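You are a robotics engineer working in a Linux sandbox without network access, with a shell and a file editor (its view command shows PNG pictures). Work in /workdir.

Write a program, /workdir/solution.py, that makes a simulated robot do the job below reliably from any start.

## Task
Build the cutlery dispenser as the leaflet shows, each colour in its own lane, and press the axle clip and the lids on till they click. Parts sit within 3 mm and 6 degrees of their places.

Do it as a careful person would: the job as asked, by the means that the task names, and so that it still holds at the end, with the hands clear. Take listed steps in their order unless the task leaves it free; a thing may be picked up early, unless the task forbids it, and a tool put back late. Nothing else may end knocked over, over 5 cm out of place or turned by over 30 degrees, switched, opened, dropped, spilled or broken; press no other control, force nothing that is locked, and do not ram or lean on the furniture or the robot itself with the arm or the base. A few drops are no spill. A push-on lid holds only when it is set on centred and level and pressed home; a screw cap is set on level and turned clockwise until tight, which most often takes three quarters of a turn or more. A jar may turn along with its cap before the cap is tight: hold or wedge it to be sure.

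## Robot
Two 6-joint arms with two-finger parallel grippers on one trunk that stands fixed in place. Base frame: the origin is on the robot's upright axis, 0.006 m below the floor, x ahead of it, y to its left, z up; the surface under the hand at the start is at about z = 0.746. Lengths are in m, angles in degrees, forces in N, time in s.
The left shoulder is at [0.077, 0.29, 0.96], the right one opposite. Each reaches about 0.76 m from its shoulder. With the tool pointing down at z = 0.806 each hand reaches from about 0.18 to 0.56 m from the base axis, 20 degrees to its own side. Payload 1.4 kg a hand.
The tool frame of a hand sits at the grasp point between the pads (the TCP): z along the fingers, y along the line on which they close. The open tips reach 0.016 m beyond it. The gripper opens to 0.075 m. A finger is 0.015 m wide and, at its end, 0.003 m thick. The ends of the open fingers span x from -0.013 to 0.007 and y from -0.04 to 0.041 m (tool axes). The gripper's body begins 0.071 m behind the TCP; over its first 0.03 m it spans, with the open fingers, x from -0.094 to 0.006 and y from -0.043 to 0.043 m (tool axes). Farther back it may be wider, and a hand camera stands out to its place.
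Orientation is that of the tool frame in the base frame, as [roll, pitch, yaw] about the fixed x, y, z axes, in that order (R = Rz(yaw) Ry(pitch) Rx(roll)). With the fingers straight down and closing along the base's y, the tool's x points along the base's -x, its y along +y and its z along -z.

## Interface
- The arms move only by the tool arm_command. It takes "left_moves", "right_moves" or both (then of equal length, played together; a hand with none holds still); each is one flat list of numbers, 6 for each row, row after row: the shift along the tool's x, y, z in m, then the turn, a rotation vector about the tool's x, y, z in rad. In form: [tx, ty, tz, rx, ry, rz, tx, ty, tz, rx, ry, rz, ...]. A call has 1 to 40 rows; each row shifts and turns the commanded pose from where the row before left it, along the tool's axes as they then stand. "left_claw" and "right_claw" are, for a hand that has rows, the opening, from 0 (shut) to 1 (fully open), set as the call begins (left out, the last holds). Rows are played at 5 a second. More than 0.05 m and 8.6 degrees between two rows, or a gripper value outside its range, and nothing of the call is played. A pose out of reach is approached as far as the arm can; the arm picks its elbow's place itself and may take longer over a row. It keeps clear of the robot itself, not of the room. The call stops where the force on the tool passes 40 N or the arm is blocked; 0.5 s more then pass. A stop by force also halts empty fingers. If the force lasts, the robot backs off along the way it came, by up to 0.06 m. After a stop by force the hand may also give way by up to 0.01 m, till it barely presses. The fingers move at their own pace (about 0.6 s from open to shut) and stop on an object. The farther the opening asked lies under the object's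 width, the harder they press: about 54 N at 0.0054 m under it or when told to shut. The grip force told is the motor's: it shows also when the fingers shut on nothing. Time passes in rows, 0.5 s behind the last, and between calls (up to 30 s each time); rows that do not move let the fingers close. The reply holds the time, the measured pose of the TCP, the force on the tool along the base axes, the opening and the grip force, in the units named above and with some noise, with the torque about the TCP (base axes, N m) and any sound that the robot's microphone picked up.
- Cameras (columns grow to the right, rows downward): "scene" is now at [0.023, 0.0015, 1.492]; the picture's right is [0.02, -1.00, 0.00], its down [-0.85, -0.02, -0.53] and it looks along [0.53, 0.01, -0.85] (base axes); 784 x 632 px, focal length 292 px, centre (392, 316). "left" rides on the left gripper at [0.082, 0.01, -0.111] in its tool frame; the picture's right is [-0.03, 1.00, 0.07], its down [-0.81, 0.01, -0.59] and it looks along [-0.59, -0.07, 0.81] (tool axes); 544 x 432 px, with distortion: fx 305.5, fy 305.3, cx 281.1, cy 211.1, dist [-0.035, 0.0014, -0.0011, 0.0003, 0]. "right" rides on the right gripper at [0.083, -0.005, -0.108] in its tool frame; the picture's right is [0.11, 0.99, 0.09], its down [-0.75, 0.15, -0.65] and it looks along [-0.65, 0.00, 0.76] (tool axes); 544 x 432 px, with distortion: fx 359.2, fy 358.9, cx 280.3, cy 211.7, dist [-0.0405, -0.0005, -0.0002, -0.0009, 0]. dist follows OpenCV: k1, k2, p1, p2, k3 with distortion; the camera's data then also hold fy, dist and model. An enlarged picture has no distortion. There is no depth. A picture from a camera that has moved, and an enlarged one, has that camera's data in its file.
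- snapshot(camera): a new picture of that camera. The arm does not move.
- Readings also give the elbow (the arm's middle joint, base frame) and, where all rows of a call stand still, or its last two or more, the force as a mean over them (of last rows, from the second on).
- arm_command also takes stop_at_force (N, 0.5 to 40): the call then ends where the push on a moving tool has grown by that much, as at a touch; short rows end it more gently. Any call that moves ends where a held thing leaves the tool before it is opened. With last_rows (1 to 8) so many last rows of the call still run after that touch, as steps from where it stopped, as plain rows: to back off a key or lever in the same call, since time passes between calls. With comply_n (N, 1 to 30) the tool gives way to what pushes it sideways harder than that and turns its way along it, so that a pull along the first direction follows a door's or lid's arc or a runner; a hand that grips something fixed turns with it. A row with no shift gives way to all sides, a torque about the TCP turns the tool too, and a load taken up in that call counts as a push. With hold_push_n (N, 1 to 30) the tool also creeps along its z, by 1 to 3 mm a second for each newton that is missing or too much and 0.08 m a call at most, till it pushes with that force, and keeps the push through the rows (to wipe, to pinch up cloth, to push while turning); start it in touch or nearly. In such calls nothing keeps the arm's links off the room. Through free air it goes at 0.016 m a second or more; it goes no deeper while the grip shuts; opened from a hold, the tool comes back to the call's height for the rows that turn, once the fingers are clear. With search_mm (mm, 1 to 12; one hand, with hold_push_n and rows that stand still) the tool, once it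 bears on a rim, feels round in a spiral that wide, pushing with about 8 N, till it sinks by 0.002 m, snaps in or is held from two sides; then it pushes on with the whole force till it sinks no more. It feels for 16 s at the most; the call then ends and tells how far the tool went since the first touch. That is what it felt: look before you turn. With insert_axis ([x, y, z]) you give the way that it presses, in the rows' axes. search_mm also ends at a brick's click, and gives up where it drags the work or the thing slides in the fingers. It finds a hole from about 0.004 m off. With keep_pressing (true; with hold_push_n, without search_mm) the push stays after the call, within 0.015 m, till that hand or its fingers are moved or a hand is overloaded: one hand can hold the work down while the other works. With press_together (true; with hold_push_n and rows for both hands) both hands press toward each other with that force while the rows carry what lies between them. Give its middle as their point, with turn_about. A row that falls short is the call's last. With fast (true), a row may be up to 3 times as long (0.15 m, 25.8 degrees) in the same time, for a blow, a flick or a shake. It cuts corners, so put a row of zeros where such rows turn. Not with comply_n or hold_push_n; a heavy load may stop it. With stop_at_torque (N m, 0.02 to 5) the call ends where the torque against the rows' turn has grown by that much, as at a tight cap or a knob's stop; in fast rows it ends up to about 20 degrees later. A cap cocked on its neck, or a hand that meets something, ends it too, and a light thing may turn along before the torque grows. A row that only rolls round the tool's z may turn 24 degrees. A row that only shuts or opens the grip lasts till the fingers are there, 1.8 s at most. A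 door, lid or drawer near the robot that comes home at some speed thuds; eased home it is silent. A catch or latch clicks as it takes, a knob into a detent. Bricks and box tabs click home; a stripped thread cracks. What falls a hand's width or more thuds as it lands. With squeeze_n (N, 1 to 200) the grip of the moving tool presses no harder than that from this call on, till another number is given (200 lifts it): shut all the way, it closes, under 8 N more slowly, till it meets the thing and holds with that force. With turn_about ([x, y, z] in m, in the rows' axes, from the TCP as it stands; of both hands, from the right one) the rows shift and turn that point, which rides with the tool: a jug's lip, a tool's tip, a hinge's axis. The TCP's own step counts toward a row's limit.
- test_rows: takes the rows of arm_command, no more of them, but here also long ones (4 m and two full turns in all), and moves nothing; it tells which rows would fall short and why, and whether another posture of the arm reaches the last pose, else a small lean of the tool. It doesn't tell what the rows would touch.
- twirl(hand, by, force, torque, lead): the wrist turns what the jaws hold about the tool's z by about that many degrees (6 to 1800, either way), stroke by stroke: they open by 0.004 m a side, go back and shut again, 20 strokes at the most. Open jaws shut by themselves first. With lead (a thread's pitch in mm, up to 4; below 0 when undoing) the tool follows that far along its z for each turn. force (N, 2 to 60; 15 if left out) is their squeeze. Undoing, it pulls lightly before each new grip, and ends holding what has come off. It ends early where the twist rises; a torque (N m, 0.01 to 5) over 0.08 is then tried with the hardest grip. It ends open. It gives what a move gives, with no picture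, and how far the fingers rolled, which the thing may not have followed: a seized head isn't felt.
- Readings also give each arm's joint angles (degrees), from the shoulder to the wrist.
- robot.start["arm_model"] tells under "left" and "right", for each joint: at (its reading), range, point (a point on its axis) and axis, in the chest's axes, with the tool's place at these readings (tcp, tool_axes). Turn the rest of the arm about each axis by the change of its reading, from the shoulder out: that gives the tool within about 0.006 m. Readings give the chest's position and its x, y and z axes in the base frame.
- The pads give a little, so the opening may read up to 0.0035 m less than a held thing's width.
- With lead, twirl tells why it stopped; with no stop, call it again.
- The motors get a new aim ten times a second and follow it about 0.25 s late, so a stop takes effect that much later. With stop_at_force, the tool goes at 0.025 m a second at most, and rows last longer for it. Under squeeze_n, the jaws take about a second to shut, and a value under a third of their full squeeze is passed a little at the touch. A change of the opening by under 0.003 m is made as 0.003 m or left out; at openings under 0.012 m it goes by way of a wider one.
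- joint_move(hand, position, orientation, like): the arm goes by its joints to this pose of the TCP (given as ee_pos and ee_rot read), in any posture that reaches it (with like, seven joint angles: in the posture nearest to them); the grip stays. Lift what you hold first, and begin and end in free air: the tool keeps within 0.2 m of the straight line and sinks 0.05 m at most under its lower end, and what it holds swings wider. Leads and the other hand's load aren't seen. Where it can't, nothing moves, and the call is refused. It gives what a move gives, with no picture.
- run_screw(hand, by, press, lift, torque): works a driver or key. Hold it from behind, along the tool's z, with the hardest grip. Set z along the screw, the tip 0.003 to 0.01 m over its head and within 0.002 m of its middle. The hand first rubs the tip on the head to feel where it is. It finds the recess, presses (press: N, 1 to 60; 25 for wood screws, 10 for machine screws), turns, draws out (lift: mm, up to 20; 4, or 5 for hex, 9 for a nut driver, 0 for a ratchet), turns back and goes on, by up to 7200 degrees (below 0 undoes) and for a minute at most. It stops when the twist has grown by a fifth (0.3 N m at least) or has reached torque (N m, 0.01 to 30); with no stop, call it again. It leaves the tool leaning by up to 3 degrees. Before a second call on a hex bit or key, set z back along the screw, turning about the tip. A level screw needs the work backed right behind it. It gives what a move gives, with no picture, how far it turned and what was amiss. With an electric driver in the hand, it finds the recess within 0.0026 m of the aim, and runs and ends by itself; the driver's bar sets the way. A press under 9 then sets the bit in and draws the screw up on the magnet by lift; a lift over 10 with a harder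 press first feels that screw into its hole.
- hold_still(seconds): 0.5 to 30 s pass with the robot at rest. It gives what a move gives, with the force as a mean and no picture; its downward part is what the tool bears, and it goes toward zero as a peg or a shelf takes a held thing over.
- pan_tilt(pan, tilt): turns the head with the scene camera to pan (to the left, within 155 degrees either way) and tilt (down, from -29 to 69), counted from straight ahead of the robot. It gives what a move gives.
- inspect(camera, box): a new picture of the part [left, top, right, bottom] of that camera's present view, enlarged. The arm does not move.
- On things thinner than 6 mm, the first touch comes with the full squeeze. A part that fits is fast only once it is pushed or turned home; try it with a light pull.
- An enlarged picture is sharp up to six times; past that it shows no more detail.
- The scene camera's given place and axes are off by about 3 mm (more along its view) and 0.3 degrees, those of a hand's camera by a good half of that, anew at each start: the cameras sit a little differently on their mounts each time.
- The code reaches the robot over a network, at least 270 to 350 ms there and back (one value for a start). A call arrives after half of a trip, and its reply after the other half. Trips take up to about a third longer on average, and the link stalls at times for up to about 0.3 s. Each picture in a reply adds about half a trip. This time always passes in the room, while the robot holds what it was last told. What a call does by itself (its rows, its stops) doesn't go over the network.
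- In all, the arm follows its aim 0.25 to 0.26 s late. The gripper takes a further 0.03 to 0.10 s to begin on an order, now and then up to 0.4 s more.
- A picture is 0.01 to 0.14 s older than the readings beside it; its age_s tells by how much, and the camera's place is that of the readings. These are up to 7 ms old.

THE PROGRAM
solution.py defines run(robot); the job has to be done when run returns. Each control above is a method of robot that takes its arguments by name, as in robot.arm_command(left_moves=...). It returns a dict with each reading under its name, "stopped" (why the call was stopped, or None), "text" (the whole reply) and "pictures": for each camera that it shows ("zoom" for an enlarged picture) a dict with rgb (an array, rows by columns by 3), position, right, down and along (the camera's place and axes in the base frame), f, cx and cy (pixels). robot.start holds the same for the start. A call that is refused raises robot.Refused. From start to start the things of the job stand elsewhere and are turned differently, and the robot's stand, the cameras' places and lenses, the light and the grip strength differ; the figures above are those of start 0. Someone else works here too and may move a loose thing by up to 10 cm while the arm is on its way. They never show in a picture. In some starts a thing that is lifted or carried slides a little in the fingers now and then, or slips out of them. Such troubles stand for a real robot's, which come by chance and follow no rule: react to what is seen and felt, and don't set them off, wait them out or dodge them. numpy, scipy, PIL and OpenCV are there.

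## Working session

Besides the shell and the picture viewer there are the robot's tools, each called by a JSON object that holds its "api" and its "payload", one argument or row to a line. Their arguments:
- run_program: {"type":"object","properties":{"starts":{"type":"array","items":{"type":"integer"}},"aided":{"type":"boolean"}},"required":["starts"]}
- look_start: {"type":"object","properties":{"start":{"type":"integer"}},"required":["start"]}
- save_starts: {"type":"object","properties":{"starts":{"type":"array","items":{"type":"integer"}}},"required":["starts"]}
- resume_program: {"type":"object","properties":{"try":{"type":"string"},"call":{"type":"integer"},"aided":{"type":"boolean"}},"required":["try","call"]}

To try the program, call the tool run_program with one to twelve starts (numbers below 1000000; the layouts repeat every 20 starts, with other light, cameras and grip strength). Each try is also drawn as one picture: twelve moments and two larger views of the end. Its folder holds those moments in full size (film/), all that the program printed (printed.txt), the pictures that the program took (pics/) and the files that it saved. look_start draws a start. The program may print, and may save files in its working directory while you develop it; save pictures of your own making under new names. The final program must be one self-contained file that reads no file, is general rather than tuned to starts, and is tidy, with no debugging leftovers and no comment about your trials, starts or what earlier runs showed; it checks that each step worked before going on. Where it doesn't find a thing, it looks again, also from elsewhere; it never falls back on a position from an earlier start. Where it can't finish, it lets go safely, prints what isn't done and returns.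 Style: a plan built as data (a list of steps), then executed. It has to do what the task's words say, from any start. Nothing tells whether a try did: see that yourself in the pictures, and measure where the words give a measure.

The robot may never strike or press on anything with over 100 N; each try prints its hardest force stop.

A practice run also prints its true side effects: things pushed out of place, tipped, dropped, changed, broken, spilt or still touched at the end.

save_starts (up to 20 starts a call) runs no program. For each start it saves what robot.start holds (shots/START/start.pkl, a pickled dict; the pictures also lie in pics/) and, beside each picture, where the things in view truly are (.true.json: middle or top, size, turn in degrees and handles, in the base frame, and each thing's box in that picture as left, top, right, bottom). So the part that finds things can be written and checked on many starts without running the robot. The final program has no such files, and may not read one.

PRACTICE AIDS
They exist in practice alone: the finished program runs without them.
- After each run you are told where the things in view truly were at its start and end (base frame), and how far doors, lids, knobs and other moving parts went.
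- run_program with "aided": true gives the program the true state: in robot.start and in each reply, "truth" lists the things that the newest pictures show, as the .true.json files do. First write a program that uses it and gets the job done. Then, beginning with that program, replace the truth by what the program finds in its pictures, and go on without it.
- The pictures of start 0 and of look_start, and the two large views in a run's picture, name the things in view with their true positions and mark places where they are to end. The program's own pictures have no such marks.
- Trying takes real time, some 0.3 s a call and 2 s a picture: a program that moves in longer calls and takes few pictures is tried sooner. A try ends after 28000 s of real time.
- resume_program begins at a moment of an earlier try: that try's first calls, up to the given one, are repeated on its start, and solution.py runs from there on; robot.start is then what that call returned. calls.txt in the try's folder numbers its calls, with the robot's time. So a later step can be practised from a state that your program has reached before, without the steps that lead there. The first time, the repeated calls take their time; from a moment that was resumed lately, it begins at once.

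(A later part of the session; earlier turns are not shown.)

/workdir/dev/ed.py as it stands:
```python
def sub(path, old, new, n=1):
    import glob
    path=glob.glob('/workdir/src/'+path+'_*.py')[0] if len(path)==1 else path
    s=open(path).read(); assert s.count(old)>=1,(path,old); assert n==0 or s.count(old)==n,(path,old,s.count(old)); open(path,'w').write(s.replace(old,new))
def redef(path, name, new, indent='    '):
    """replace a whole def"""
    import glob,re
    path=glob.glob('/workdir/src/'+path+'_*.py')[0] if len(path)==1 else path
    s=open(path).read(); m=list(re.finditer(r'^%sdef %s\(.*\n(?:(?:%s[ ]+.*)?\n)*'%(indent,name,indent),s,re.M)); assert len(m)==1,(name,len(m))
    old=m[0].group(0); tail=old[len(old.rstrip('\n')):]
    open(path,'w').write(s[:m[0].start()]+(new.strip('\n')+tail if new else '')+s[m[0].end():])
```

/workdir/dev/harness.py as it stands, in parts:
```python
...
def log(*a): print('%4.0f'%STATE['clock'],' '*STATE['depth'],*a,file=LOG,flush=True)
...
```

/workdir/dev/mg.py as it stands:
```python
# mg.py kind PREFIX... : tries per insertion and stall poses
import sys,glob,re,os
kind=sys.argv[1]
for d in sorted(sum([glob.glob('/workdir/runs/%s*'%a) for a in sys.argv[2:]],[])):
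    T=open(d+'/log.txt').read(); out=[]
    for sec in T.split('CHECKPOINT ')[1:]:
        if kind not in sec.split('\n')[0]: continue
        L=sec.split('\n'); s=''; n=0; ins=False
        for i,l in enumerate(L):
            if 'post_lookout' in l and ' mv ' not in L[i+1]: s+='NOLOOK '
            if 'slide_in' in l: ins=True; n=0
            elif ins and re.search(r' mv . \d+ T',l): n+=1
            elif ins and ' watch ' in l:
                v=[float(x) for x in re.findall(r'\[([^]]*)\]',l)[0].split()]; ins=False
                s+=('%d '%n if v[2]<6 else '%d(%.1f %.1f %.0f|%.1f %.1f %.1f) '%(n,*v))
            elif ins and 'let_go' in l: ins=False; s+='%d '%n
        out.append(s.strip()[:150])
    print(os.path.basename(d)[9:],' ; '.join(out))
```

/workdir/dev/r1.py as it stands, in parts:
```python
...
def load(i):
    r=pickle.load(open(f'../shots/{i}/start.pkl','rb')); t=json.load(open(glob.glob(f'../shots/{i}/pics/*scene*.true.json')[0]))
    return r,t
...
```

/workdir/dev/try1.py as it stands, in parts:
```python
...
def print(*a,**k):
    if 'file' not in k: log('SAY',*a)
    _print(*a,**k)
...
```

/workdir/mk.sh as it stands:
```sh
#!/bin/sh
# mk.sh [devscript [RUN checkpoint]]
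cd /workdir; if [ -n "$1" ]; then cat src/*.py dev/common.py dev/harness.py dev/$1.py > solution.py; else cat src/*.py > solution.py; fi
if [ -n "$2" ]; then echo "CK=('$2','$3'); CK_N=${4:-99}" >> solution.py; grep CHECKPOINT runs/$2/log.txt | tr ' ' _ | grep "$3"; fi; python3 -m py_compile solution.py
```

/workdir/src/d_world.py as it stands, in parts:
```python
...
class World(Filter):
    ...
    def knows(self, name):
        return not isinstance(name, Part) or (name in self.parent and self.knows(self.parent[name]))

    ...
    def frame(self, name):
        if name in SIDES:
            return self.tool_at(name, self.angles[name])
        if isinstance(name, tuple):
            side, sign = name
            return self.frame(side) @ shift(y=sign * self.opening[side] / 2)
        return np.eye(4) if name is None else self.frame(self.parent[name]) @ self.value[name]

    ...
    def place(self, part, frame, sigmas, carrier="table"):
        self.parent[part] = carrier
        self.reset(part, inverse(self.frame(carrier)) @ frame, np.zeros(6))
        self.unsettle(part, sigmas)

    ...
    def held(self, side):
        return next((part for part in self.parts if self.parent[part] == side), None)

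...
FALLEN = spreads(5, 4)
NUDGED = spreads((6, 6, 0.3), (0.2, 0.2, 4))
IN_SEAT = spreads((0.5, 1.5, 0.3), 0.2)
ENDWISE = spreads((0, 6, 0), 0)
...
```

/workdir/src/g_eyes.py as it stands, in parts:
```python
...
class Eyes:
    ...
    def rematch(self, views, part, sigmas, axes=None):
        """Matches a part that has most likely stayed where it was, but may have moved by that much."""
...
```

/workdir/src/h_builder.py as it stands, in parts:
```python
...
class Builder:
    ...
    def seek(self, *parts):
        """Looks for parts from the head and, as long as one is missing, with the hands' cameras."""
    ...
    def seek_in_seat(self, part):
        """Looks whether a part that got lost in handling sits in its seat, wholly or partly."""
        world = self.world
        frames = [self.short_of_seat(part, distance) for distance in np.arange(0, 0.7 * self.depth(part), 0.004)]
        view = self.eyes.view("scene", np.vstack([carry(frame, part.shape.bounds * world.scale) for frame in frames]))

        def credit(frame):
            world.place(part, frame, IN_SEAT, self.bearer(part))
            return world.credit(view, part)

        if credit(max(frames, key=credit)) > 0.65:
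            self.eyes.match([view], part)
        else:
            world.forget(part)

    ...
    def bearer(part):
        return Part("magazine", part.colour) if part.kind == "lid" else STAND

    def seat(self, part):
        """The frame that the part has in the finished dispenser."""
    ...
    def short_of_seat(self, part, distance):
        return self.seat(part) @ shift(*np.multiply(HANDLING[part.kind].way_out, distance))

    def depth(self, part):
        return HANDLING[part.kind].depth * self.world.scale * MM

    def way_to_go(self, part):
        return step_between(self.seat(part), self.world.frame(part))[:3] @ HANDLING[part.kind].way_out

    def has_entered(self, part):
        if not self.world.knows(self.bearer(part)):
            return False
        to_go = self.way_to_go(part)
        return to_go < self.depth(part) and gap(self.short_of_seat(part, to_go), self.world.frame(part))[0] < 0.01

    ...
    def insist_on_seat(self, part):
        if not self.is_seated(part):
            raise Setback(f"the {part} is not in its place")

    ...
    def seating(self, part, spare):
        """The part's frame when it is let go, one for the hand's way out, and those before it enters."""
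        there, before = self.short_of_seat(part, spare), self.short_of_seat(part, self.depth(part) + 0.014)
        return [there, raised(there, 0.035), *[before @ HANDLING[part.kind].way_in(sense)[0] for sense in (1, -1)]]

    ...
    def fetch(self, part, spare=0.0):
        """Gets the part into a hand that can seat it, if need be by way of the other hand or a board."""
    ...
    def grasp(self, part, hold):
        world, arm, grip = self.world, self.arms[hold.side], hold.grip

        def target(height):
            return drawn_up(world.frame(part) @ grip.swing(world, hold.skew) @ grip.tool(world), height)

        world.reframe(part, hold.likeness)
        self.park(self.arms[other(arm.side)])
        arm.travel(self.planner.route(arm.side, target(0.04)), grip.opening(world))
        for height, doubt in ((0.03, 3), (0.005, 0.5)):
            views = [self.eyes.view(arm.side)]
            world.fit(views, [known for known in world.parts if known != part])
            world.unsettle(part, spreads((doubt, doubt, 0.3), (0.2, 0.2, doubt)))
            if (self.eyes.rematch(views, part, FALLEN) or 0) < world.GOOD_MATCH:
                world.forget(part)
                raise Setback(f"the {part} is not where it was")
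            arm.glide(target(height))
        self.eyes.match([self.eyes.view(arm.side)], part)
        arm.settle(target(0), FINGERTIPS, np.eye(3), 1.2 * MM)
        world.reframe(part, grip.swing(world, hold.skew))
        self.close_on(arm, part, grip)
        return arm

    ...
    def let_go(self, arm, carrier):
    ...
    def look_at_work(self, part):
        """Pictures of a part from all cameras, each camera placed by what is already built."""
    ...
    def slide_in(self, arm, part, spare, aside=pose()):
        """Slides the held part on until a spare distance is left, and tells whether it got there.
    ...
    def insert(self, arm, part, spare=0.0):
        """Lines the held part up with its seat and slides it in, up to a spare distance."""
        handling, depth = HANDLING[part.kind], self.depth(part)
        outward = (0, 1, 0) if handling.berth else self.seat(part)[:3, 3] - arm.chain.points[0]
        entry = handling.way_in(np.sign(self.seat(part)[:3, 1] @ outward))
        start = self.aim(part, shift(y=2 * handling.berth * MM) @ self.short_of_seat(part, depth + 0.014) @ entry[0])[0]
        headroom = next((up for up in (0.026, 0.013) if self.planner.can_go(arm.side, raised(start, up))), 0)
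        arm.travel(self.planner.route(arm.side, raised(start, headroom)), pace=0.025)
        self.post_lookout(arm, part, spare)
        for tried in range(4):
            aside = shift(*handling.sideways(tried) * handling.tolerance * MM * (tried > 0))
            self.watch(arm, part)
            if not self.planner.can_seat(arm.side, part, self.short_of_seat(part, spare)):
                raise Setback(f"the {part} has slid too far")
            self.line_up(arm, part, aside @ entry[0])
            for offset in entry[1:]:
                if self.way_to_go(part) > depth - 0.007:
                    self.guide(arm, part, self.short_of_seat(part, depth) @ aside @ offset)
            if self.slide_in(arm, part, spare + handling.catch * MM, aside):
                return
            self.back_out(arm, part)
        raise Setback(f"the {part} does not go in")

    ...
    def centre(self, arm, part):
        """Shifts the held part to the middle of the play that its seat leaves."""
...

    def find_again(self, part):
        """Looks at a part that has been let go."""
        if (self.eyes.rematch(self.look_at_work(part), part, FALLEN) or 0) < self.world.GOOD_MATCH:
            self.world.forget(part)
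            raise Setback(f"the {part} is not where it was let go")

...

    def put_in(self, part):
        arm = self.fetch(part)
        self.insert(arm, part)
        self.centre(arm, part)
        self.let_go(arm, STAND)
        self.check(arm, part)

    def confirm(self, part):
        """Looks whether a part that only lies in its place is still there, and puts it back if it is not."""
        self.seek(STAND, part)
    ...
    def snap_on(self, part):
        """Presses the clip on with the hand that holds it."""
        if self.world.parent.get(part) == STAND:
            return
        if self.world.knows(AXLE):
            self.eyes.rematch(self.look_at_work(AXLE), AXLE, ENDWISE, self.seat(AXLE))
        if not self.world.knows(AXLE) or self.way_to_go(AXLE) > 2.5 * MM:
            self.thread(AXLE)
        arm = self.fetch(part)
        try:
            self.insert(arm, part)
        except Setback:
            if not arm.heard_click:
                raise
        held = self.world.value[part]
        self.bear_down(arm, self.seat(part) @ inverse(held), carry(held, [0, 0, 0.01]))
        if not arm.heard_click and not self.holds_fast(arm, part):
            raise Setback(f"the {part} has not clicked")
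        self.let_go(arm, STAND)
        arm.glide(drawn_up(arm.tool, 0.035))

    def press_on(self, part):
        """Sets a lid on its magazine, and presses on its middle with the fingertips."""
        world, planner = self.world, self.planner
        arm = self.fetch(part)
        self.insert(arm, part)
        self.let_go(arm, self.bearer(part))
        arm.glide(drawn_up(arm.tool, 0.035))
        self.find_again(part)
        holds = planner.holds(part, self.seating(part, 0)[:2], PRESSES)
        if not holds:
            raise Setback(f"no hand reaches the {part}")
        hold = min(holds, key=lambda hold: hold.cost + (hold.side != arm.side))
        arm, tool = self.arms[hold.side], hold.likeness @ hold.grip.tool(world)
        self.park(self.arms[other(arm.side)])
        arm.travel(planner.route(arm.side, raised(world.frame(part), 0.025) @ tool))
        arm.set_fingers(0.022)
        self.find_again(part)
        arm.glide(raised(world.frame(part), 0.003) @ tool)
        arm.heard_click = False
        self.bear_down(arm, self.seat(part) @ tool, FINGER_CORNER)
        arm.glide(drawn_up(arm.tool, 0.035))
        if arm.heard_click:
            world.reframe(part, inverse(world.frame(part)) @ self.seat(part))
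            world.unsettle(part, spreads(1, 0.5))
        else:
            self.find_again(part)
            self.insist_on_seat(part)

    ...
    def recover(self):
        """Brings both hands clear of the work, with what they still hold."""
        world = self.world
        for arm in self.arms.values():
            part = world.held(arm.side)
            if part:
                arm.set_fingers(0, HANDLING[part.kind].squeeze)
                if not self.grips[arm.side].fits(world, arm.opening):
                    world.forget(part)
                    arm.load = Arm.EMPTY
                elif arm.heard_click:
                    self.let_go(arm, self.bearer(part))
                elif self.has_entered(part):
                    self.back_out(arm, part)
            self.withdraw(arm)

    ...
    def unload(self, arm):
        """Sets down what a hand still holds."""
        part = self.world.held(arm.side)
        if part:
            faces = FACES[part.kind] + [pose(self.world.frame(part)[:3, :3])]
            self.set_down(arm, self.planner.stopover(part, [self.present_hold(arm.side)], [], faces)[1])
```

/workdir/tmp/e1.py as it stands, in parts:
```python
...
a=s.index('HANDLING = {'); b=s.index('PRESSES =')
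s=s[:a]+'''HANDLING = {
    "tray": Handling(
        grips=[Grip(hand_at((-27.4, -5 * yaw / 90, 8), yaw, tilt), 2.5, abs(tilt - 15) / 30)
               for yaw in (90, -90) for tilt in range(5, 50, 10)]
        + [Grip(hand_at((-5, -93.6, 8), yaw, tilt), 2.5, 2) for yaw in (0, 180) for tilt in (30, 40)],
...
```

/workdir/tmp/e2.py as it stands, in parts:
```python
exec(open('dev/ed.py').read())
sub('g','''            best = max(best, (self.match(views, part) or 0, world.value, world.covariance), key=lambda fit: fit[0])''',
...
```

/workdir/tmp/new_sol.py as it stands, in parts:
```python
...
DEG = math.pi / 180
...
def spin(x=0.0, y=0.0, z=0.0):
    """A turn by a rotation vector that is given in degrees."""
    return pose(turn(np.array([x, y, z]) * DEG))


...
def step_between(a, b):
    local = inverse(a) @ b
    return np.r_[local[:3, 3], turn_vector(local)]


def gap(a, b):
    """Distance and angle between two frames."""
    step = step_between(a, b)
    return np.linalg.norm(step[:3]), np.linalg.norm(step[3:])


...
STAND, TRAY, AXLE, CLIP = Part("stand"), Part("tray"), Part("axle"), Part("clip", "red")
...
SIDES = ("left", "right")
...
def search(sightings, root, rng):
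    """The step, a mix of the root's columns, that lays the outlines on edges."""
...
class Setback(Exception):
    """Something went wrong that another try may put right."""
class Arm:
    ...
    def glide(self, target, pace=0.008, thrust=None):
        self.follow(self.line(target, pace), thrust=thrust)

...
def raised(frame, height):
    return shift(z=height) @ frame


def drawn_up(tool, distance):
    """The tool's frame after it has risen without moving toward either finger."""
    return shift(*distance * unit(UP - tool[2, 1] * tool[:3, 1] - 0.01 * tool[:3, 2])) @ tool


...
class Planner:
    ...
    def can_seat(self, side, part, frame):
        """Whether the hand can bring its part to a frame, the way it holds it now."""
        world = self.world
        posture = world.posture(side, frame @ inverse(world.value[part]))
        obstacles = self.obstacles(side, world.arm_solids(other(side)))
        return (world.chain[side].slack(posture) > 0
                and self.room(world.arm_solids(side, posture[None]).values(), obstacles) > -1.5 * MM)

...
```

```bash
cd /workdir && cat > tmp/e3.py <<'E'
exec(open('dev/ed.py').read())
sub('h','if credit(max(frames, key=credit)) > 0.65:','if credit(max(frames, key=credit)) > (0.4 if part == AXLE else 0.65):')
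redef('h','check','')
redef('h','put_in','''
    def put_in(self, part):
        arm = self.fetch(part)
        self.insert(arm, part)
        self.centre(arm, part)
        self.leave(arm, part)
        self.find_again(part)
        self.insist_on_seat(part)
''')
sub('h','''    def find_again(self, part):''','''    def leave(self, arm, part):
        """Lets a part go in its seat, and draws the hand up."""
        self.let_go(arm, self.bearer(part))
        arm.glide(drawn_up(arm.tool, 0.035))

    def find_again(self, part):''')
redef('h','thread','''
    def find_in_bores(self, part):
        """Looks how far in the axle is. The bores leave it no other way to move."""
        self.world.place(part, self.short_of_seat(part, max(self.way_to_go(part), 0)), IN_SEAT, STAND)
        self.eyes.rematch(self.look_at_work(part), part, ENDWISE, self.seat(part))

    def thread(self, part):
        """Leads the axle by its shaft until it stays in the bores, and from there on by its head."""
        world, spare = self.world, 0.56 * self.depth(part)
        if not world.knows(part):
            self.seek(STAND, part)
        if world.parent[part] != STAND:
            arm = self.fetch(part, spare)
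            self.insert(arm, part, spare)
            self.leave(arm, part)
        here = world.frame(part)
        self.turned[part] = self.turned[part] @ spin(y=step_between(self.seat(part), here)[4] / DEG)
        holds = self.planner.holds(part, [here, raised(here, 0.04), *self.seating(part, 0)[:2]])
        if not holds:
            raise Setback(f"no grip serves for the {part}")
        hold = min(holds, key=lambda hold: hold.cost + 10 * bool(world.held(hold.side)))
        self.unload(self.arms[hold.side])
        self.turned[part] = self.turned[part] @ hold.likeness
        arm = self.grasp(part, hold)
        self.slide_in(arm, part, -0.003)
        self.leave(arm, part)
        self.find_in_bores(part)
        self.insist_on_seat(part)
''')
sub('h','''            self.eyes.rematch(self.look_at_work(AXLE), AXLE, ENDWISE, self.seat(AXLE))''','''            self.find_in_bores(AXLE)''')
sub('h','''            raise Setback(f"the {part} has not clicked")
        self.let_go(arm, STAND)
        arm.glide(drawn_up(arm.tool, 0.035))''','''            raise Setback(f"the {part} has not clicked")
        self.leave(arm, part)''')
sub('h','''        self.let_go(arm, self.bearer(part))
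        arm.glide(drawn_up(arm.tool, 0.035))
        self.find_again(part)
        holds''','''        self.leave(arm, part)
        self.find_again(part)
        holds''')
E
python3 tmp/e3.py; grep -n "self.check(" src/*.py; sed -n '/def snap_on/,/def press_on/p' src/h_builder.py; ./lg 041_start108 700 756 'fit|match' | cut -c1-110 | tail -42
```

```text
    def snap_on(self, part):
        """Presses the clip on with the hand that holds it."""
        if self.world.parent.get(part) == STAND:
            return
        if self.world.knows(AXLE):
            self.find_in_bores(AXLE)
        if not self.world.knows(AXLE) or self.way_to_go(AXLE) > 2.5 * MM:
            self.thread(AXLE)
        arm = self.fetch(part)
        try:
            self.insert(arm, part)
        except Setback:
            if not arm.heard_click:
                raise
        held = self.world.value[part]
        self.bear_down(arm, self.seat(part) @ inverse(held), carry(held, [0, 0, 0.01]))
        if not arm.heard_click and not self.holds_fast(arm, part):
            raise Setback(f"the {part} has not clicked")
        self.leave(arm, part)

    def press_on(self, part):
 706 mv l 45 F [-2 1 -1] [6.3 -2 74.1 2.6 -3.1 0.1]
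 706 post_lookout left blue magazine 0.0000
 711 mv r 18 F [-7 1 -1] 
 711 watch [5.6 -4.8 79.1 1.9 -7.8 -1.6] sd [0.4 1.7 0.6 0.5 0.3 0.5]
 716 mv l 10 F [0 0 -1] [-1 1.3 17.3 3.5 -1.2 -0.2]
 716 watch [-1.5 0.1 17.9 3.3 -1.1 -0.5] sd [0.4 0.9 0.5 0.3 0.2 0.4]
 720 mv l 2 F [3 -3 -3] [2 0.6 23 3.5 -2 -0.5]
 721 mv l 2 F [4 -5 -3] [2.9 2.8 26.1 3.7 -2.4 0]
 723 mv l 2 F [-1 -2 -2] [8.5 -0.8 37.4 2.6 -3.9 0]
 724 mv l 2 F [-4 3 0] [6.1 2 34.3 3.1 -3.2 0]
 726 mv l 2 F [-3 1 -1] [4 2.5 31.8 3.3 -2.6 0]
 728 mv l 2 F [-1 2 -1] [4.8 1.8 32.8 3.1 -2.8 0.1]
 728 settled 1.31
 728 watch [4.3 1.7 31.9 3.1 -2.6 0.1] sd [0.4 1.1 0.5 0.2 0.2 0.3]
 731 mv l 2 T0 F [-2 1 0] [0.7 1 16.8 3.3 -1.3 -0.2]
 733 mv l 2 T0 F [-2 1 0] [0.8 1.1 16.9 3.4 -1.3 -0.3]
 734 mv l 2 T0 F [-4 4 1] [0.8 -0.8 16.9 2.8 -1.3 -0.1]
 736 mv l 2 T0 F [0 2 -2] [-2.8 -2.2 16.8 1.6 -0.2 0.2]
 738 mv l 2 T0 F [7 -6 -1] [-1.1 0.3 14.6 2.7 -2.8 0.3]
 738 slide_in left blue magazine 0.0000 [0 0 0]
 740 mv l 3 T0 F [-7 6 -2] [3.7 -0.7 18.3 0.3 -1.3 0.2]
 741 mv l 2 T1 F [3 -3 3] [3.2 -0.9 18 0.2 -1.1 0.1]
 743 mv l 2 T3 F [4 -3 5] [2 -1.4 17.4 0.2 -0.9 0]
 743 watch [3.5 -0.2 18.6 0.2 -1.3 0.1] sd [0.4 0.5 0.4 0.2 0.2 0.3]
 747 mv l 2 T2 F [-6 5 1] [1.1 -1 18.3 0 -0.8 0.2]
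 748 mv l 2 T4 F [-5 4 3] [1.6 1.7 17.5 0.5 -0.6 0.2]
 750 mv l 2 T4 F [-1 3 4] [1.2 -1.5 18.3 0 -0.6 0.1]
 750 watch [2.1 -0.4 18.9 0.1 -1 0.2] sd [0.4 0.4 0.3 0.2 0.2 0.2]
 750 back_out left blue magazine
 750 SAY put in the blue magazine: the left arm does not reach
 750 recover
 754 fingers (0, 200) 0.0416 58.5
 754 back_out left blue magazine
 754 put_in blue magazine
 754 fetch blue magazine
 754 hand_over blue magazine right 0.0 grip([-30 0 84] z[0.97 0 -0.26] c3.2)
```

```bash
cd /workdir && ./lg 041_start108 652 712 | grep -E 'grasp|fit' | cut -c1-130 | tail -12; python3 - <<'E'
exec(open('/workdir/dev/lib.py').read())
M=pickle.load(open('runs/041_start108/moves.pkl','rb'))
print([round(m[6][2]/DEG) for m in M if m[0]=='left' and m[6][2]/DEG<50])
for d in sorted(glob.glob('runs/04[01]*')):
    M=pickle.load(open(d+'/moves.pkl','rb')); print(d[-3:],[sorted(round(m[6][2]/DEG) for m in M if m[0]==s and not m[1])[:30:6] for s in SIDES])
E
```

```text
 665 grasp blue magazine left 2.6 grip([0 0 84] z[0.87 0 -0.5] c1.0)
 673 fit #149 green mag 0.84 (l0.84/111) d1.1 a0.1, orange ma 0.62
 673 fit #149 blue maga 0.79 (l0.78/110) d0.6 a0.2
 673 fit #149 blue maga 0.80 (l0.79/113) d0.8 a0.3
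 675 fit #150 green mag 0.82 (l0.82/127) d0.2 a0.1, orange ma 0.60
 675 fit #150 blue maga 0.77 (l0.74/103) d0.6 a0.2
 675 fit #150 blue maga 0.85 (l0.86/97) d9.1 a5.6
 678 fit #151 blue maga 0.64 (l0.58/73) d5.2 a2.0
 711 fit #152 stand 0.84 (r0.85/442) d0.8 a0.2, green lev 0.80, orange le 0.77
 711 fit #152 blue maga 0.68 (r0.71/227 l0.58/65) d6.0 a4.2
 711 fit #152 blue maga 0.80 (r0.75/228 l0.85/65) d5.7 a5.0
[38, 19, 18, 22, 22, 22, 19, 18, 19, 19, 18, 17, 36, 28, 27, 28, 27, 26, 26, 36, 48, 49, 49, 49, 49, 49, 41, 35, 40]
100 [[52, 59, 61, 64, 69], [66, 67, 71, 73, 76]]
102 [[51, 59, 60, 69, 72], [61, 67, 69, 71, 72]]
103 [[61, 61, 62, 68, 69], [57, 67, 67, 68, 70]]
105 [[53, 58, 66, 68, 69], [59, 68, 72, 74, 75]]
107 [[55, 61, 68, 72, 75], [53, 57, 67, 73, 77]]
116 [[50, 52, 58, 59, 61], [58, 63, 68, 76, 76]]
118 [[51, 53, 54, 65, 68], [55, 68, 69, 74, 84]]
119 [[54, 60, 70, 71, 74], [59, 68, 72, 74, 77]]
101 [[55, 57, 67, 67, 68], [57, 58, 58, 64, 67]]
104 [[51, 51, 64, 65, 66], [62, 62, 64, 69, 70]]
106 [[55, 60, 66, 70, 73], [47, 48, 67, 68, 69]]
108 [[17, 27, 49, 67, 68], [51, 56, 67, 70, 72]]
109 [[52, 56, 56, 66, 67], [59, 76, 87, 92, 93]]
110 [[74, 75, 77, 78, 126], [71, 80, 82, 84, 84]]
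111 [[54, 60, 65, 65, 67], [56, 61, 69, 73, 76]]
112 [[60, 65, 67, 72, 77], [61, 64, 66, 67, 67]]
```

```bash
cd /workdir && cat > tmp/e4.py <<'E'
exec(open('dev/ed.py').read())
sub('h','''        for height, doubt in ((0.03, 3), (0.005, 0.5)):''','''        leeway = NUDGED if part != CLIP and world.frame(part)[2, 2] > 0.998 else FALLEN
        for height, doubt in ((0.03, 3), (0.005, 0.5)):''')
sub('h','''self.eyes.rematch(views, part, FALLEN) or 0) < world.GOOD_MATCH''','''self.eyes.rematch(views, part, leeway) or 0) < world.GOOD_MATCH''')
sub('h','''            if not self.planner.can_seat(arm.side, part, self.short_of_seat(part, spare)):''','''            if not all(self.planner.can_seat(arm.side, part, self.short_of_seat(part, to_go)) for to_go in (spare, depth)):''')
E
python3 tmp/e4.py; python3 - <<'E'
import glob,re
# accepted "moved" hypotheses during grasp
for d in sorted(glob.glob('runs/037*')+glob.glob('runs/04*')):
    L=open(d+'/log.txt').read().split('\n'); ing=False; prev=None
    for l in L:
        if re.search(r'^ *\d+ +grasp',l): ing=True
        if 'close_on' in l or 'SAY' in l: ing=False
        m=re.search(r'^ *(\d+) +fit #(\d+) ([a-z ]+?) ([\d.]+) \(.*\) d([\d.]+) a([\d.]+)$',l)
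        if m and ing and prev and prev[1:3]==m.groups()[1:3] and float(m[4])>float(prev[3])+.065: print(d[5:],m.groups(),prev[3])
        prev=m.groups() if m else None
E
```

```text
040_start102 ('710', '160', 'blue maga', '0.89', '1.7', '0.7') 0.82
040_start105 ('834', '189', 'orange ma', '0.73', '2.1', '0.8') 0.66
040_start116 ('611', '142', 'clip', '0.86', '2.7', '3.3') 0.79
040_start116 ('1011', '220', 'green mag', '0.81', '2.0', '0.6') 0.70
041_start101 ('953', '257', 'orange ma', '0.86', '6.8', '3.7') 0.73
041_start108 ('675', '150', 'blue maga', '0.85', '9.1', '5.6') 0.77
041_start112 ('569', '144', 'clip', '0.84', '9.3', '6.8') 0.48
```

```bash
cd /workdir && cat > tmp/e5.py <<'E'
exec(open('dev/ed.py').read())
sub('h','''        leeway = NUDGED if part != CLIP and world.frame(part)[2, 2] > 0.998 else FALLEN
''','''        may_lean = part == CLIP or (part != AXLE and world.frame(part)[2, 2] < 0.998)
''')
sub('h','''self.eyes.rematch(views, part, leeway) or 0) < world.GOOD_MATCH''','''self.eyes.rematch(views, part, FALLEN if may_lean else NUDGED) or 0) < world.GOOD_MATCH''')
sub('h','''            if not all(self.planner.can_seat(arm.side, part, self.short_of_seat(part, to_go)) for to_go in (spare, depth)):''','''            if not all(self.planner.can_seat(arm.side, part, self.short_of_seat(part, way)) for way in (spare, depth)):''')
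sub('h','''                elif arm.heard_click:
                    self.let_go(arm, self.bearer(part))
                elif self.has_entered(part):''','''                elif arm.heard_click or (part == AXLE and self.has_entered(part, 0.45)):
                    self.let_go(arm, self.bearer(part))
                elif self.has_entered(part):''')
redef('h','has_entered','''
    def has_entered(self, part, share=0.0):
        """Whether the part is in its seat by more than that share of the way."""
        if not self.world.knows(self.bearer(part)):
            return False
        to_go = self.way_to_go(part)
        off_line = gap(self.short_of_seat(part, to_go), self.world.frame(part))[0]
        return to_go < (1 - share) * self.depth(part) and off_line < 0.01
''')
E
python3 tmp/e5.py; ./mk.sh try1; awk 'length>120{print FILENAME":"FNR": "$0}' src/*.py; rm -rf runs/034*/pics runs/034*/v runs/03[0-3]*/v runs/0[012]*/v; df -h . | tail -1
```

```text
/dev/vda        252G   20G   62G  25% /
```

{"api": "run_program", "payload": {
  "starts": [113,114,115,117,130,128,121,136]
}}

```text
start 113: the program ran to its end; ended at 1317 s after 667 calls; force stops 0; side effects: none; picture: runs/042_start113/film.png
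truly, at the start (base frame, m): dispenser stand middle [0.606, 0.053, 0.78], turned -92.0 degrees; catch tray middle [0.344, -0.208, 0.76], turned 91.0 degrees; green lever middle [0.389, 0.321, 0.765], turned -111.0 degrees; green magazine middle [0.541, 0.229, 0.804], turned -100.0 degrees; orange lever middle [0.377, 0.246, 0.765], turned -111.0 degrees; orange magazine middle [0.562, 0.295, 0.804], turned -108.0 degrees; blue lever middle [0.43, 0.4, 0.765], turned -89.0 degrees; blue magazine middle [0.571, 0.394, 0.804], turned -98.0 degrees; lever axle middle [0.41, -0.236, 0.766], turned -179.0 degrees; green magazine lid middle [0.549, -0.151, 0.757], turned 89.0 degrees; orange magazine lid middle [0.547, -0.327, 0.757], turned 84.0 degrees; blue magazine lid middle [0.545, -0.225, 0.757], turned 89.0 degrees; axle clip middle [0.33, -0.344, 0.77], turned 93.0 degrees; magazine board middle [0.506, 0.319, 0.748], turned -99.0 degrees; axle board middle [0.475, -0.235, 0.754], turned -89.0 degrees
truly, at the end (base frame, m): dispenser stand middle [0.606, 0.053, 0.78], turned -92.0 degrees; catch tray middle [0.49, 0.048, 0.759], turned 88.0 degrees; green lever middle [0.532, 0.113, 0.815], turned -92.0 degrees; green magazine middle [0.665, 0.109, 0.854], turned -92.0 degrees; orange lever middle [0.53, 0.047, 0.815], turned -92.0 degrees; orange magazine middle [0.662, 0.042, 0.854], turned -92.0 degrees; blue lever middle [0.527, -0.022, 0.815], turned -92.0 degrees; blue magazine middle [0.66, -0.025, 0.854], turned -92.0 degrees; lever axle middle [0.546, 0.046, 0.806], turned 178.0 degrees; green magazine lid middle [0.665, 0.109, 0.91], turned 88.0 degrees; orange magazine lid middle [0.662, 0.042, 0.91], turned -92.0 degrees; blue magazine lid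 middle [0.66, -0.025, 0.91], turned 88.0 degrees; axle clip middle [0.55, 0.158, 0.819], turned 89.0 degrees; magazine board middle [0.507, 0.314, 0.748], turned -98.0 degrees
The dispenser is built.

start 114: the program ran to its end; ended at 1301 s after 680 calls; force stops 0; side effects: none; picture: runs/042_start114/film.png
truly, at the start (base frame, m): dispenser stand middle [0.528, -0.128, 0.788], turned -99.0 degrees; catch tray middle [0.375, -0.356, 0.767], turned 78.0 degrees; green lever middle [0.391, 0.256, 0.772], turned -112.0 degrees; green magazine middle [0.541, 0.177, 0.814], turned 82.0 degrees; orange lever middle [0.393, 0.184, 0.772], turned -107.0 degrees; orange magazine middle [0.55, 0.087, 0.814], turned -91.0 degrees; blue lever middle [0.387, 0.098, 0.772], turned -89.0 degrees; blue magazine middle [0.538, 0.253, 0.814], turned 73.0 degrees; lever axle middle [0.426, -0.392, 0.774], turned 171.0 degrees; green magazine lid middle [0.549, -0.42, 0.764], turned -101.0 degrees; orange magazine lid middle [0.587, -0.312, 0.764], turned 82.0 degrees; blue magazine lid middle [0.54, -0.512, 0.764], turned 80.0 degrees; axle clip middle [0.356, -0.474, 0.778], turned 71.0 degrees; axle board middle [0.494, -0.402, 0.761], turned -99.0 degrees; magazine board middle [0.493, 0.192, 0.754], turned -92.0 degrees
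truly, at the end (base frame, m): dispenser stand middle [0.528, -0.128, 0.788], turned -100.0 degrees; catch tray middle [0.405, -0.118, 0.766], turned 81.0 degrees; green lever middle [0.458, -0.054, 0.825], turned -100.0 degrees; green magazine middle [0.597, -0.078, 0.866], turned 81.0 degrees; orange lever middle [0.447, -0.125, 0.825], turned -100.0 degrees; orange magazine middle [0.585, -0.148, 0.866], turned -99.0 degrees; blue lever middle [0.435, -0.194, 0.825], turned -100.0 degrees; blue magazine middle [0.574, -0.219, 0.866], turned -99.0 degrees; lever axle middle [0.465, -0.127, 0.816], turned 170.0 degrees; green magazine lid middle [0.597, -0.078, 0.926], turned -99.0 degrees; orange magazine lid middle [0.585, -0.148, 0.926], turned 80.0 degrees; blue magazine lid middle [0.574, -0.219, 0.926], turned 80.0 degrees; axle clip middle [0.484, -0.011, 0.83], turned 80.0 degrees; axle board middle [0.494, -0.402, 0.761], turned -99.0 degrees
The dispenser is built.

start 115: the program ran to its end; ended at 1416 s after 720 calls; force stops 0; side effects: none; picture: runs/042_start115/film.png
truly, at the start (base frame, m): dispenser stand middle [0.608, -0.041, 0.789], turned -86.0 degrees; catch tray middle [0.402, -0.328, 0.769], turned 92.0 degrees; green lever middle [0.461, 0.439, 0.774], turned -102.0 degrees; green magazine middle [0.57, 0.293, 0.812], turned 73.0 degrees; orange lever middle [0.426, 0.355, 0.774], turned -98.0 degrees; orange magazine middle [0.598, 0.36, 0.812], turned 82.0 degrees; blue lever middle [0.403, 0.269, 0.774], turned -95.0 degrees; blue magazine middle [0.554, 0.196, 0.812], turned 68.0 degrees; lever axle middle [0.468, -0.354, 0.775], turned -178.0 degrees; green magazine lid middle [0.581, -0.276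, 0.766], turned 93.0 degrees; orange magazine lid middle [0.589, -0.43, 0.766], turned 81.0 degrees; blue magazine lid middle [0.58, -0.353, 0.766], turned 90.0 degrees; axle clip middle [0.399, -0.461, 0.779], turned 95.0 degrees; magazine board middle [0.531, 0.303, 0.758], turned -109.0 degrees; axle board middle [0.531, -0.35, 0.763], turned -88.0 degrees
truly, at the end (base frame, m): dispenser stand middle [0.608, -0.034, 0.789], turned -87.0 degrees; catch tray middle [0.496, -0.048, 0.768], turned -87.0 degrees; green lever middle [0.53, 0.019, 0.823], turned -87.0 degrees; green magazine middle [0.66, 0.026, 0.861], turned 93.0 degrees; orange lever middle [0.533, -0.047, 0.823], turned -87.0 degrees; orange magazine middle [0.664, -0.041, 0.861], turned -87.0 degrees; blue lever middle [0.536, -0.112, 0.823], turned -87.0 degrees; blue magazine middle [0.667, -0.106, 0.861], turned -87.0 degrees; lever axle middle [0.55, -0.046, 0.814], turned 3.0 degrees; green magazine lid middle [0.66, 0.026, 0.916], turned -87.0 degrees; orange magazine lid middle [0.664, -0.041, 0.916], turned 93.0 degrees; blue magazine lid middle [0.667, -0.106, 0.916], turned 93.0 degrees; axle clip middle [0.545, 0.063, 0.827], turned 92.0 degrees; axle board middle [0.531, -0.35, 0.763], turned -88.0 degrees
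truly, parts that move: brown carton left bottom flap turns from 90 (shut) to 0 (open) degrees: 0 at the start, 0 to 0 on the way, 0 at the end; brown carton front bottom flap turns from 90 (shut) to 0 (open) degrees: 0 at the start, 0 to 0 on the way, 0 at the end; brown carton back bottom flap turns from 90 (shut) to 0 (open) degrees: 0 at the start, 0 to 0 on the way, 0 at the end
put in the green magazine: the left arm was stopped: out of reach
The dispenser is built.

start 117: the program ran to its end; ended at 1262 s after 686 calls; force stops 0; side effects: none; picture: runs/042_start117/film.png
truly, at the start (base frame, m): dispenser stand middle [0.588, 0.025, 0.786], turned -85.0 degrees; catch tray middle [0.385, -0.231, 0.765], turned 78.0 degrees; green lever middle [0.374, 0.234, 0.77], turned -126.0 degrees; green magazine middle [0.541, 0.214, 0.811], turned -96.0 degrees; orange lever middle [0.396, 0.389, 0.77], turned -67.0 degrees; orange magazine middle [0.547, 0.302, 0.811], turned -95.0 degrees; blue lever middle [0.385, 0.314, 0.77], turned -101.0 degrees; blue magazine middle [0.554, 0.384, 0.811], turned -85.0 degrees; lever axle middle [0.441, -0.27, 0.771], turned 174.0 degrees; green magazine lid middle [0.592, -0.206, 0.761], turned 79.0 degrees; orange magazine lid middle [0.579, -0.293, 0.761], turned 85.0 degrees; blue magazine lid middle [0.556, -0.374, 0.761], turned -95.0 degrees; axle clip middle [0.383, -0.362, 0.775], turned 75.0 degrees; magazine board middle [0.495, 0.312, 0.752], turned -96.0 degrees; axle board middle [0.508, -0.277, 0.758], turned -96.0 degrees
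truly, at the end (base frame, m): dispenser stand middle [0.588, 0.024, 0.786], turned -85.0 degrees; catch tray middle [0.467, 0.004, 0.764], turned 95.0 degrees; green lever middle [0.503, 0.078, 0.822], turned -85.0 degrees; green magazine middle [0.641, 0.089, 0.863], turned -85.0 degrees; orange lever middle [0.509, 0.008, 0.822], turned -85.0 degrees; orange magazine middle [0.648, 0.019, 0.863], turned -85.0 degrees; blue lever middle [0.514, -0.063, 0.822], turned -85.0 degrees; blue magazine middle [0.653, -0.052, 0.863], turned 95.0 degrees; lever axle middle [0.527, 0.009, 0.813], turned -175.0 degrees; green magazine lid middle [0.641, 0.089, 0.922], turned -85.0 degrees; orange magazine lid middle [0.648, 0.019, 0.922], turned 95.0 degrees; blue magazine lid middle [0.653, -0.052, 0.922], turned -85.0 degrees; axle clip middle [0.517, 0.126, 0.827], turned 94.0 degrees; magazine board middle [0.498, 0.31, 0.752], turned -96.0 degrees; axle board middle [0.508, -0.277, 0.758], turned -96.0 degrees
The dispenser is built.

start 130: the program ran to its end; ended at 1410 s after 763 calls; force stops 0; side effects: none; picture: runs/042_start130/film.png
truly, at the start (base frame, m): dispenser stand middle [0.601, 0.034, 0.785], turned -96.0 degrees; catch tray middle [0.341, -0.248, 0.766], turned 86.0 degrees; green lever middle [0.406, 0.406, 0.773], turned -89.0 degrees; green magazine middle [0.602, 0.337, 0.81], turned 83.0 degrees; orange lever middle [0.414, 0.303, 0.773], turned -94.0 degrees; orange magazine middle [0.6, 0.243, 0.81], turned -86.0 degrees; blue lever middle [0.416, 0.247, 0.773], turned -94.0 degrees; blue magazine middle [0.598, 0.395, 0.81], turned 83.0 degrees; lever axle middle [0.404, -0.278, 0.772], turned 178.0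 degrees; green magazine lid middle [0.517, -0.286, 0.763], turned -103.0 degrees; orange magazine lid middle [0.528, -0.215, 0.763], turned -104.0 degrees; blue magazine lid middle [0.516, -0.369, 0.763], turned 90.0 degrees; axle clip middle [0.331, -0.361, 0.776], turned 91.0 degrees; axle board middle [0.467, -0.28, 0.76], turned -92.0 degrees; magazine board middle [0.53, 0.321, 0.756], turned -86.0 degrees
truly, at the end (base frame, m): dispenser stand middle [0.601, 0.041, 0.785], turned -97.0 degrees; catch tray middle [0.488, 0.045, 0.765], turned 83.0 degrees; green lever middle [0.534, 0.105, 0.82], turned -97.0 degrees; green magazine middle [0.661, 0.089, 0.857], turned 83.0 degrees; orange lever middle [0.526, 0.041, 0.82], turned -96.0 degrees; orange magazine middle [0.655, 0.024, 0.857], turned -97.0 degrees; blue lever middle [0.519, -0.025, 0.82], turned -97.0 degrees; blue magazine middle [0.647, -0.04, 0.857], turned 83.0 degrees; lever axle middle [0.543, 0.038, 0.811], turned 173.0 degrees; green magazine lid middle [0.661, 0.089, 0.912], turned 83.0 degrees; orange magazine lid middle [0.655, 0.024, 0.912], turned -97.0 degrees; blue magazine lid middle [0.647, -0.04, 0.912], turned 83.0 degrees; axle clip middle [0.556, 0.146, 0.824], turned 84.0 degrees; axle board middle [0.469, -0.282, 0.76], turned -92.0 degrees; magazine board middle [0.53, 0.32, 0.756], turned -85.0 degrees
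put in the green lever: the green lever is not where it was
The dispenser is built.

start 128: the program ran to its end; ended at 1275 s after 682 calls; force stops 0; side effects: none; picture: runs/042_start128/film.png
truly, at the start (base frame, m): dispenser stand middle [0.56, -0.012, 0.783], turned -96.0 degrees; catch tray middle [0.37, -0.242, 0.764], turned 87.0 degrees; green lever middle [0.41, 0.348, 0.771], turned -90.0 degrees; green magazine middle [0.591, 0.219, 0.807], turned 94.0 degrees; orange lever middle [0.432, 0.271, 0.771], turned -69.0 degrees; orange magazine middle [0.602, 0.388, 0.807], turned -69.0 degrees; blue lever middle [0.429, 0.184, 0.771], turned -79.0 degrees; blue magazine middle [0.605, 0.308, 0.807], turned -83.0 degrees; lever axle middle [0.43, -0.273, 0.77], turned 177.0 degrees; green magazine lid middle [0.564, -0.21, 0.761], turned 82.0 degrees; orange magazine lid middle [0.556, -0.362, 0.761], turned 86.0 degrees; blue magazine lid middle [0.542, -0.29, 0.761], turned -92.0 degrees; axle clip middle [0.358, -0.349, 0.773], turned 91.0 degrees; axle board middle [0.491, -0.276, 0.758], turned -93.0 degrees; magazine board middle [0.534, 0.297, 0.754], turned -84.0 degrees
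truly, at the end (base frame, m): dispenser stand middle [0.56, -0.012, 0.783], turned -96.0 degrees; catch tray middle [0.451, -0.01, 0.763], turned -96.0 degrees; green lever middle [0.495, 0.049, 0.816], turned -96.0 degrees; green magazine middle [0.618, 0.036, 0.852], turned 84.0 degrees; orange lever middle [0.488, -0.013, 0.816], turned -96.0 degrees; orange magazine middle [0.611, -0.027, 0.852], turned -96.0 degrees; blue lever middle [0.482, -0.076, 0.816], turned -97.0 degrees; blue magazine middle [0.605, -0.089, 0.852], turned -96.0 degrees; lever axle middle [0.504, -0.015, 0.807], turned 174.0 degrees; green magazine lid middle [0.618, 0.036, 0.905], turned 84.0 degrees; orange magazine lid middle [0.611, -0.027, 0.905], turned 84.0 degrees; blue magazine lid middle [0.605, -0.089, 0.905], turned -96.0 degrees; axle clip middle [0.515, 0.089, 0.819], turned 84.0 degrees; axle board middle [0.492, -0.276, 0.758], turned -93.0 degrees
The dispenser is built.

start 121: the program ran to its end; ended at 1279 s after 691 calls; force stops 0; side effects: none; picture: runs/042_start121/film.png
truly, at the start (base frame, m): dispenser stand middle [0.599, 0.009, 0.788], turned -88.0 degrees; catch tray middle [0.344, -0.311, 0.768], turned 96.0 degrees; green lever middle [0.375, 0.253, 0.773], turned -80.0 degrees; green magazine middle [0.569, 0.266, 0.812], turned -87.0 degrees; orange lever middle [0.394, 0.179, 0.773], turned -74.0 degrees; orange magazine middle [0.554, 0.365, 0.812], turned -82.0 degrees; blue lever middle [0.367, 0.366, 0.773], turned -78.0 degrees; blue magazine middle [0.561, 0.193, 0.812], turned 93.0 degrees; lever axle middle [0.405, -0.327, 0.774], turned -177.0 degrees; green magazine lid middle [0.526, -0.422, 0.765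], turned 93.0 degrees; orange magazine lid middle [0.538, -0.344, 0.765], turned 101.0 degrees; blue magazine lid middle [0.527, -0.227, 0.765], turned 88.0 degrees; axle clip middle [0.345, -0.438, 0.778], turned 93.0 degrees; magazine board middle [0.491, 0.273, 0.756], turned -87.0 degrees; axle board middle [0.47, -0.323, 0.762], turned -87.0 degrees
truly, at the end (base frame, m): dispenser stand middle [0.599, 0.011, 0.788], turned -88.0 degrees; catch tray middle [0.484, -0.002, 0.767], turned 92.0 degrees; green lever middle [0.52, 0.066, 0.823], turned -88.0 degrees; green magazine middle [0.654, 0.072, 0.862], turned -88.0 degrees; orange lever middle [0.523, 0.0, 0.823], turned -88.0 degrees; orange magazine middle [0.656, 0.003, 0.862], turned -88.0 degrees; blue lever middle [0.525, -0.069, 0.823], turned -88.0 degrees; blue magazine middle [0.659, -0.064, 0.862], turned 92.0 degrees; lever axle middle [0.54, 0.0, 0.814], turned -178.0 degrees; green magazine lid middle [0.654, 0.072, 0.919], turned -88.0 degrees; orange magazine lid middle [0.656, 0.003, 0.919], turned 93.0 degrees; blue magazine lid middle [0.659, -0.064, 0.919], turned 92.0 degrees; axle clip middle [0.536, 0.112, 0.827], turned 94.0 degrees; axle board middle [0.47, -0.323, 0.762], turned -87.0 degrees; magazine board middle [0.501, 0.27, 0.756], turned -87.0 degrees
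truly, parts that move: brown carton back bottom flap turns from 90 (shut) to 0 (open) degrees: 0 at the start, 0 to 0 on the way, 0 at the end
The dispenser is built.

start 136: the program ran to its end; ended at 1328 s after 712 calls; force stops 0; side effects: none; picture: runs/042_start136/film.png
truly, at the start (base frame, m): dispenser stand middle [0.584, -0.013, 0.785], turned -96.0 degrees; catch tray middle [0.358, -0.262, 0.766], turned 87.0 degrees; green lever middle [0.402, 0.209, 0.772], turned -92.0 degrees; green magazine middle [0.559, 0.183, 0.808], turned -91.0 degrees; orange lever middle [0.413, 0.281, 0.772], turned -114.0 degrees; orange magazine middle [0.572, 0.333, 0.808], turned 81.0 degrees; blue lever middle [0.409, 0.347, 0.772], turned -108.0 degrees; blue magazine middle [0.56, 0.245, 0.808], turned 85.0 degrees; lever axle middle [0.418, -0.292, 0.772], turned 177.0 degrees; green magazine lid middle [0.528, -0.292, 0.763], turned 82.0 degrees; orange magazine lid middle [0.544, -0.218, 0.763], turned -93.0 degrees; blue magazine lid middle [0.527, -0.368, 0.763], turned 78.0 degrees; axle clip middle [0.374, -0.382, 0.776], turned 93.0 degrees; magazine board middle [0.514, 0.27, 0.756], turned -96.0 degrees; axle board middle [0.478, -0.295, 0.76], turned -93.0 degrees
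truly, at the end (base frame, m): dispenser stand middle [0.585, -0.01, 0.785], turned -96.0 degrees; catch tray middle [0.475, -0.008, 0.765], turned -97.0 degrees; green lever middle [0.52, 0.052, 0.818], turned -96.0 degrees; green magazine middle [0.642, 0.038, 0.854], turned -96.0 degrees; orange lever middle [0.513, -0.011, 0.818], turned -97.0 degrees; orange magazine middle [0.636, -0.025, 0.854], turned 83.0 degrees; blue lever middle [0.505, -0.073, 0.818], turned -97.0 degrees; blue magazine middle [0.628, -0.088, 0.854], turned 84.0 degrees; lever axle middle [0.529, -0.013, 0.81], turned 174.0 degrees; green magazine lid middle [0.642, 0.038, 0.907], turned -96.0 degrees; orange magazine lid middle [0.636, -0.025, 0.907], turned -97.0 degrees; blue magazine lid middle [0.628, -0.088, 0.907], turned 84.0 degrees; axle clip middle [0.54, 0.092, 0.822], turned 83.0 degrees; axle board middle [0.478, -0.295, 0.76], turned -93.0 degrees
The dispenser is built.
```

```bash
cd /workdir && cp solution.py tmp/sol_042.py && rm -rf tmp/src042 && cp -r src tmp/src042 && for d in runs/04[012]*; do echo -n "${d: -3} "; grep 'SEATED tray' $d/log.txt | tail -1 | sed -E 's/ +/ /g; s/.*True//' | tr '\n' ' '; done; echo; grep -n -B12 -A8 'SAY put in the green mag' runs/042_start115/log.txt | grep -v 'fit #' | sed -E 's/ +/ /g' | cut -c1-330; for k in lever magazine clip axle lid; do echo $k; python3 dev/mg.py $k 042 | grep '(' | cut -c1-200; done
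```

```text
100  [ 0.3 -0.7 -0.5 0.1 1. 0.1]  102  [-1. -0.1 -0.3 0.3 0.9 0. ]  103  [ 0.1 0.9 -0.4 0.1 0.6 -0.1]  105  [-0.8 -0.4 -0.8 0.1 0.4 0.3]  107  [ 0.2 0.1 -0.4 0.1 0.6 0.2]  116  [-0.2 -0.8 -0.7 0.1 0.5 0.1]  118  [ 0.4 -0.1 -0.6 0.2 0.6 0.2]  119  [ 0.1 -0.2 -1. -0. 0.4 -0.1]  101  [ 1.3 -1. -0.7 0.1 0.3 0.2]  104  [-0.1 -0.6 0. 0.1 1.2 -0. ]  106  [ 1. 0. -0.7 0.1 0.7 -0. ]  108  [ 1.5 0.9 -0.7 0.1 0.8 0.6]  109  [-0.7 -0.9 -0.6 0.1 0.8 0.3]  110  [ 1.2 -0.3 -0.5 0.3 0.7 0.1]  111  [-0.5 -0.4 -0.5 -0. 1.2 -0.1]  112  [ 0.6 0.1 -1.2 -0.2 0.4 -0.1]  113  [ 0. 0.8 -0.4 0.2 0.9 0.3]  114  [-0.7 0.1 -0.4 0.1 1.4 0.1]  115  [ 1.3 0.7 -0.9 0.1 0.2 -0. ]  117  [-0.4 -0.1 -1. -0.1 0.3 0.1]  121  [ 1.4 0.6 -0.5 0.2 0.6 0.2]  128  [-0.2 -0.4 -0.3 -0. 1. 0.1]  130  [-0.5 0.2 -0.4 0.3 0.4 0.2]  136  [-0.2 -1.3 -1. 0. 0. -0.1]  
784-1001 mv l 2 err [-0. -0.3 -0.2 -0.2 -0.1 -0.2] F [ 5. -4. -2.] [ 2.2 2.7 26.7 3.3 -1.7 0. ]
785-1003 mv l 2 err [-0. 0.3 -0. -0.2 -0. -0. ] F [ 5. -4. -2.] [ 4. 1.5 34.4 2.8 -2.4 0.1]
786-1003 settled 1.05
790-1003 watch [ 4.2 1.5 33.9 2.8 -2.4 0.1] sd [0.7 0.4 0.5 0.2 0.3 0.2]
791-1007 mv l 2 T0 err [-0. 0.2 -1. 0.9 -0.1 -0.1] F [-3. 2. -1.] [ 3.7 1.5 22.5 2.9 -2. 0.2]
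792-1008 mv l 2 T0 err [ 0. -0.2 -0. 0.6 0.1 -0.1] F [-1. -0. -0.] [ 5.8 -0.1 18.9 2.7 -2.2 0.2]
793-1010 mv l 2 T0 err [ 0. 0.3 0. -0.4 -0.5 0.4] F [ 7. -4. -2.] [ 2.5 -1.1 21.4 2.3 -1.7 0.1]
794-1012 mv l 3 T0 err [ 0.4 -0.3 0.7 -0. 0. 0.1] F [ 7. -5. -2.] [-1.4 -0.9 19.7 2.7 -2.8 0.3]
795-1013 TEXT ['left hand out of reach, approached as far as the arm can: row 2 (row 2: the arm would meet the other arm; short by 0.014 m and 2.0 degrees)'] None
796:1013 SAY put in the green magazine: the left arm was stopped: out of reach
797-1013 recover
798-1014 fingers (0, 200) 0.0437 49.7
799-1014 back_out left green magazine
800-1017 mv l 7 T0 err [-0.2 1.1 -1.2 0.2 0.1 -0.2] F [-6. 3. -3.] [-4.6 -3.6 40.7 -0.2 -0.2 -0.3]
801-1017 put_in green magazine
802-1017 fetch green magazine
803-1017 insert left green magazine
804-1020 mv l 3 err [-0.2 0.9 -0.1 -0.4 0.1 -0.5] F [-5. 4. -4.] [ 3.1 0.3 80.1 2.1 -2.8 0.1]
lever
117 2 ; 5 3(1.4 -3.2 22|-0.1 -1.2 0.5) 3(3.1 -3.1 23|-0.4 -1.1 0.6) ; 3
130 2 ; 3(-0.0 0.0 17|0.4 -0.5 0.4) 2 ; 2
136 2 ; 3(0.5 -0.2 18|0.1 -0.6 0.3) 2 ; 2
magazine
136 2 ; 2 ; 4(4.8 -4.9 23|0.6 -1.0 -0.2)
clip
113 3(0.8 -1.3 9|-1.1 -0.0 -0.6)
114 3(0.8 -1.7 9|0.5 -0.4 -0.5)
121 3(1.0 -0.8 9|1.1 -0.3 0.1)
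130 3(1.8 -0.9 9|0.9 -0.7 0.5)
axle
lid
117 0 ; 1 ; 3(1.0 0.8 8|-1.2 -0.3 0.1)
121 1 ; 0 ; 3(1.4 -0.2 7|-1.2 -0.7 -0.3)
130 3(2.6 -0.8 9|0.4 -0.9 -0.1) 3(0.9 -0.4 9|-0.1 -1.5 0.0) ; 1 ; 0
136 3(0.8 -0.8 9|2.0 -0.8 0.2) ; 3(2.1 2.6 10|-0.4 -0.4 0.0) 0 ; 3
```

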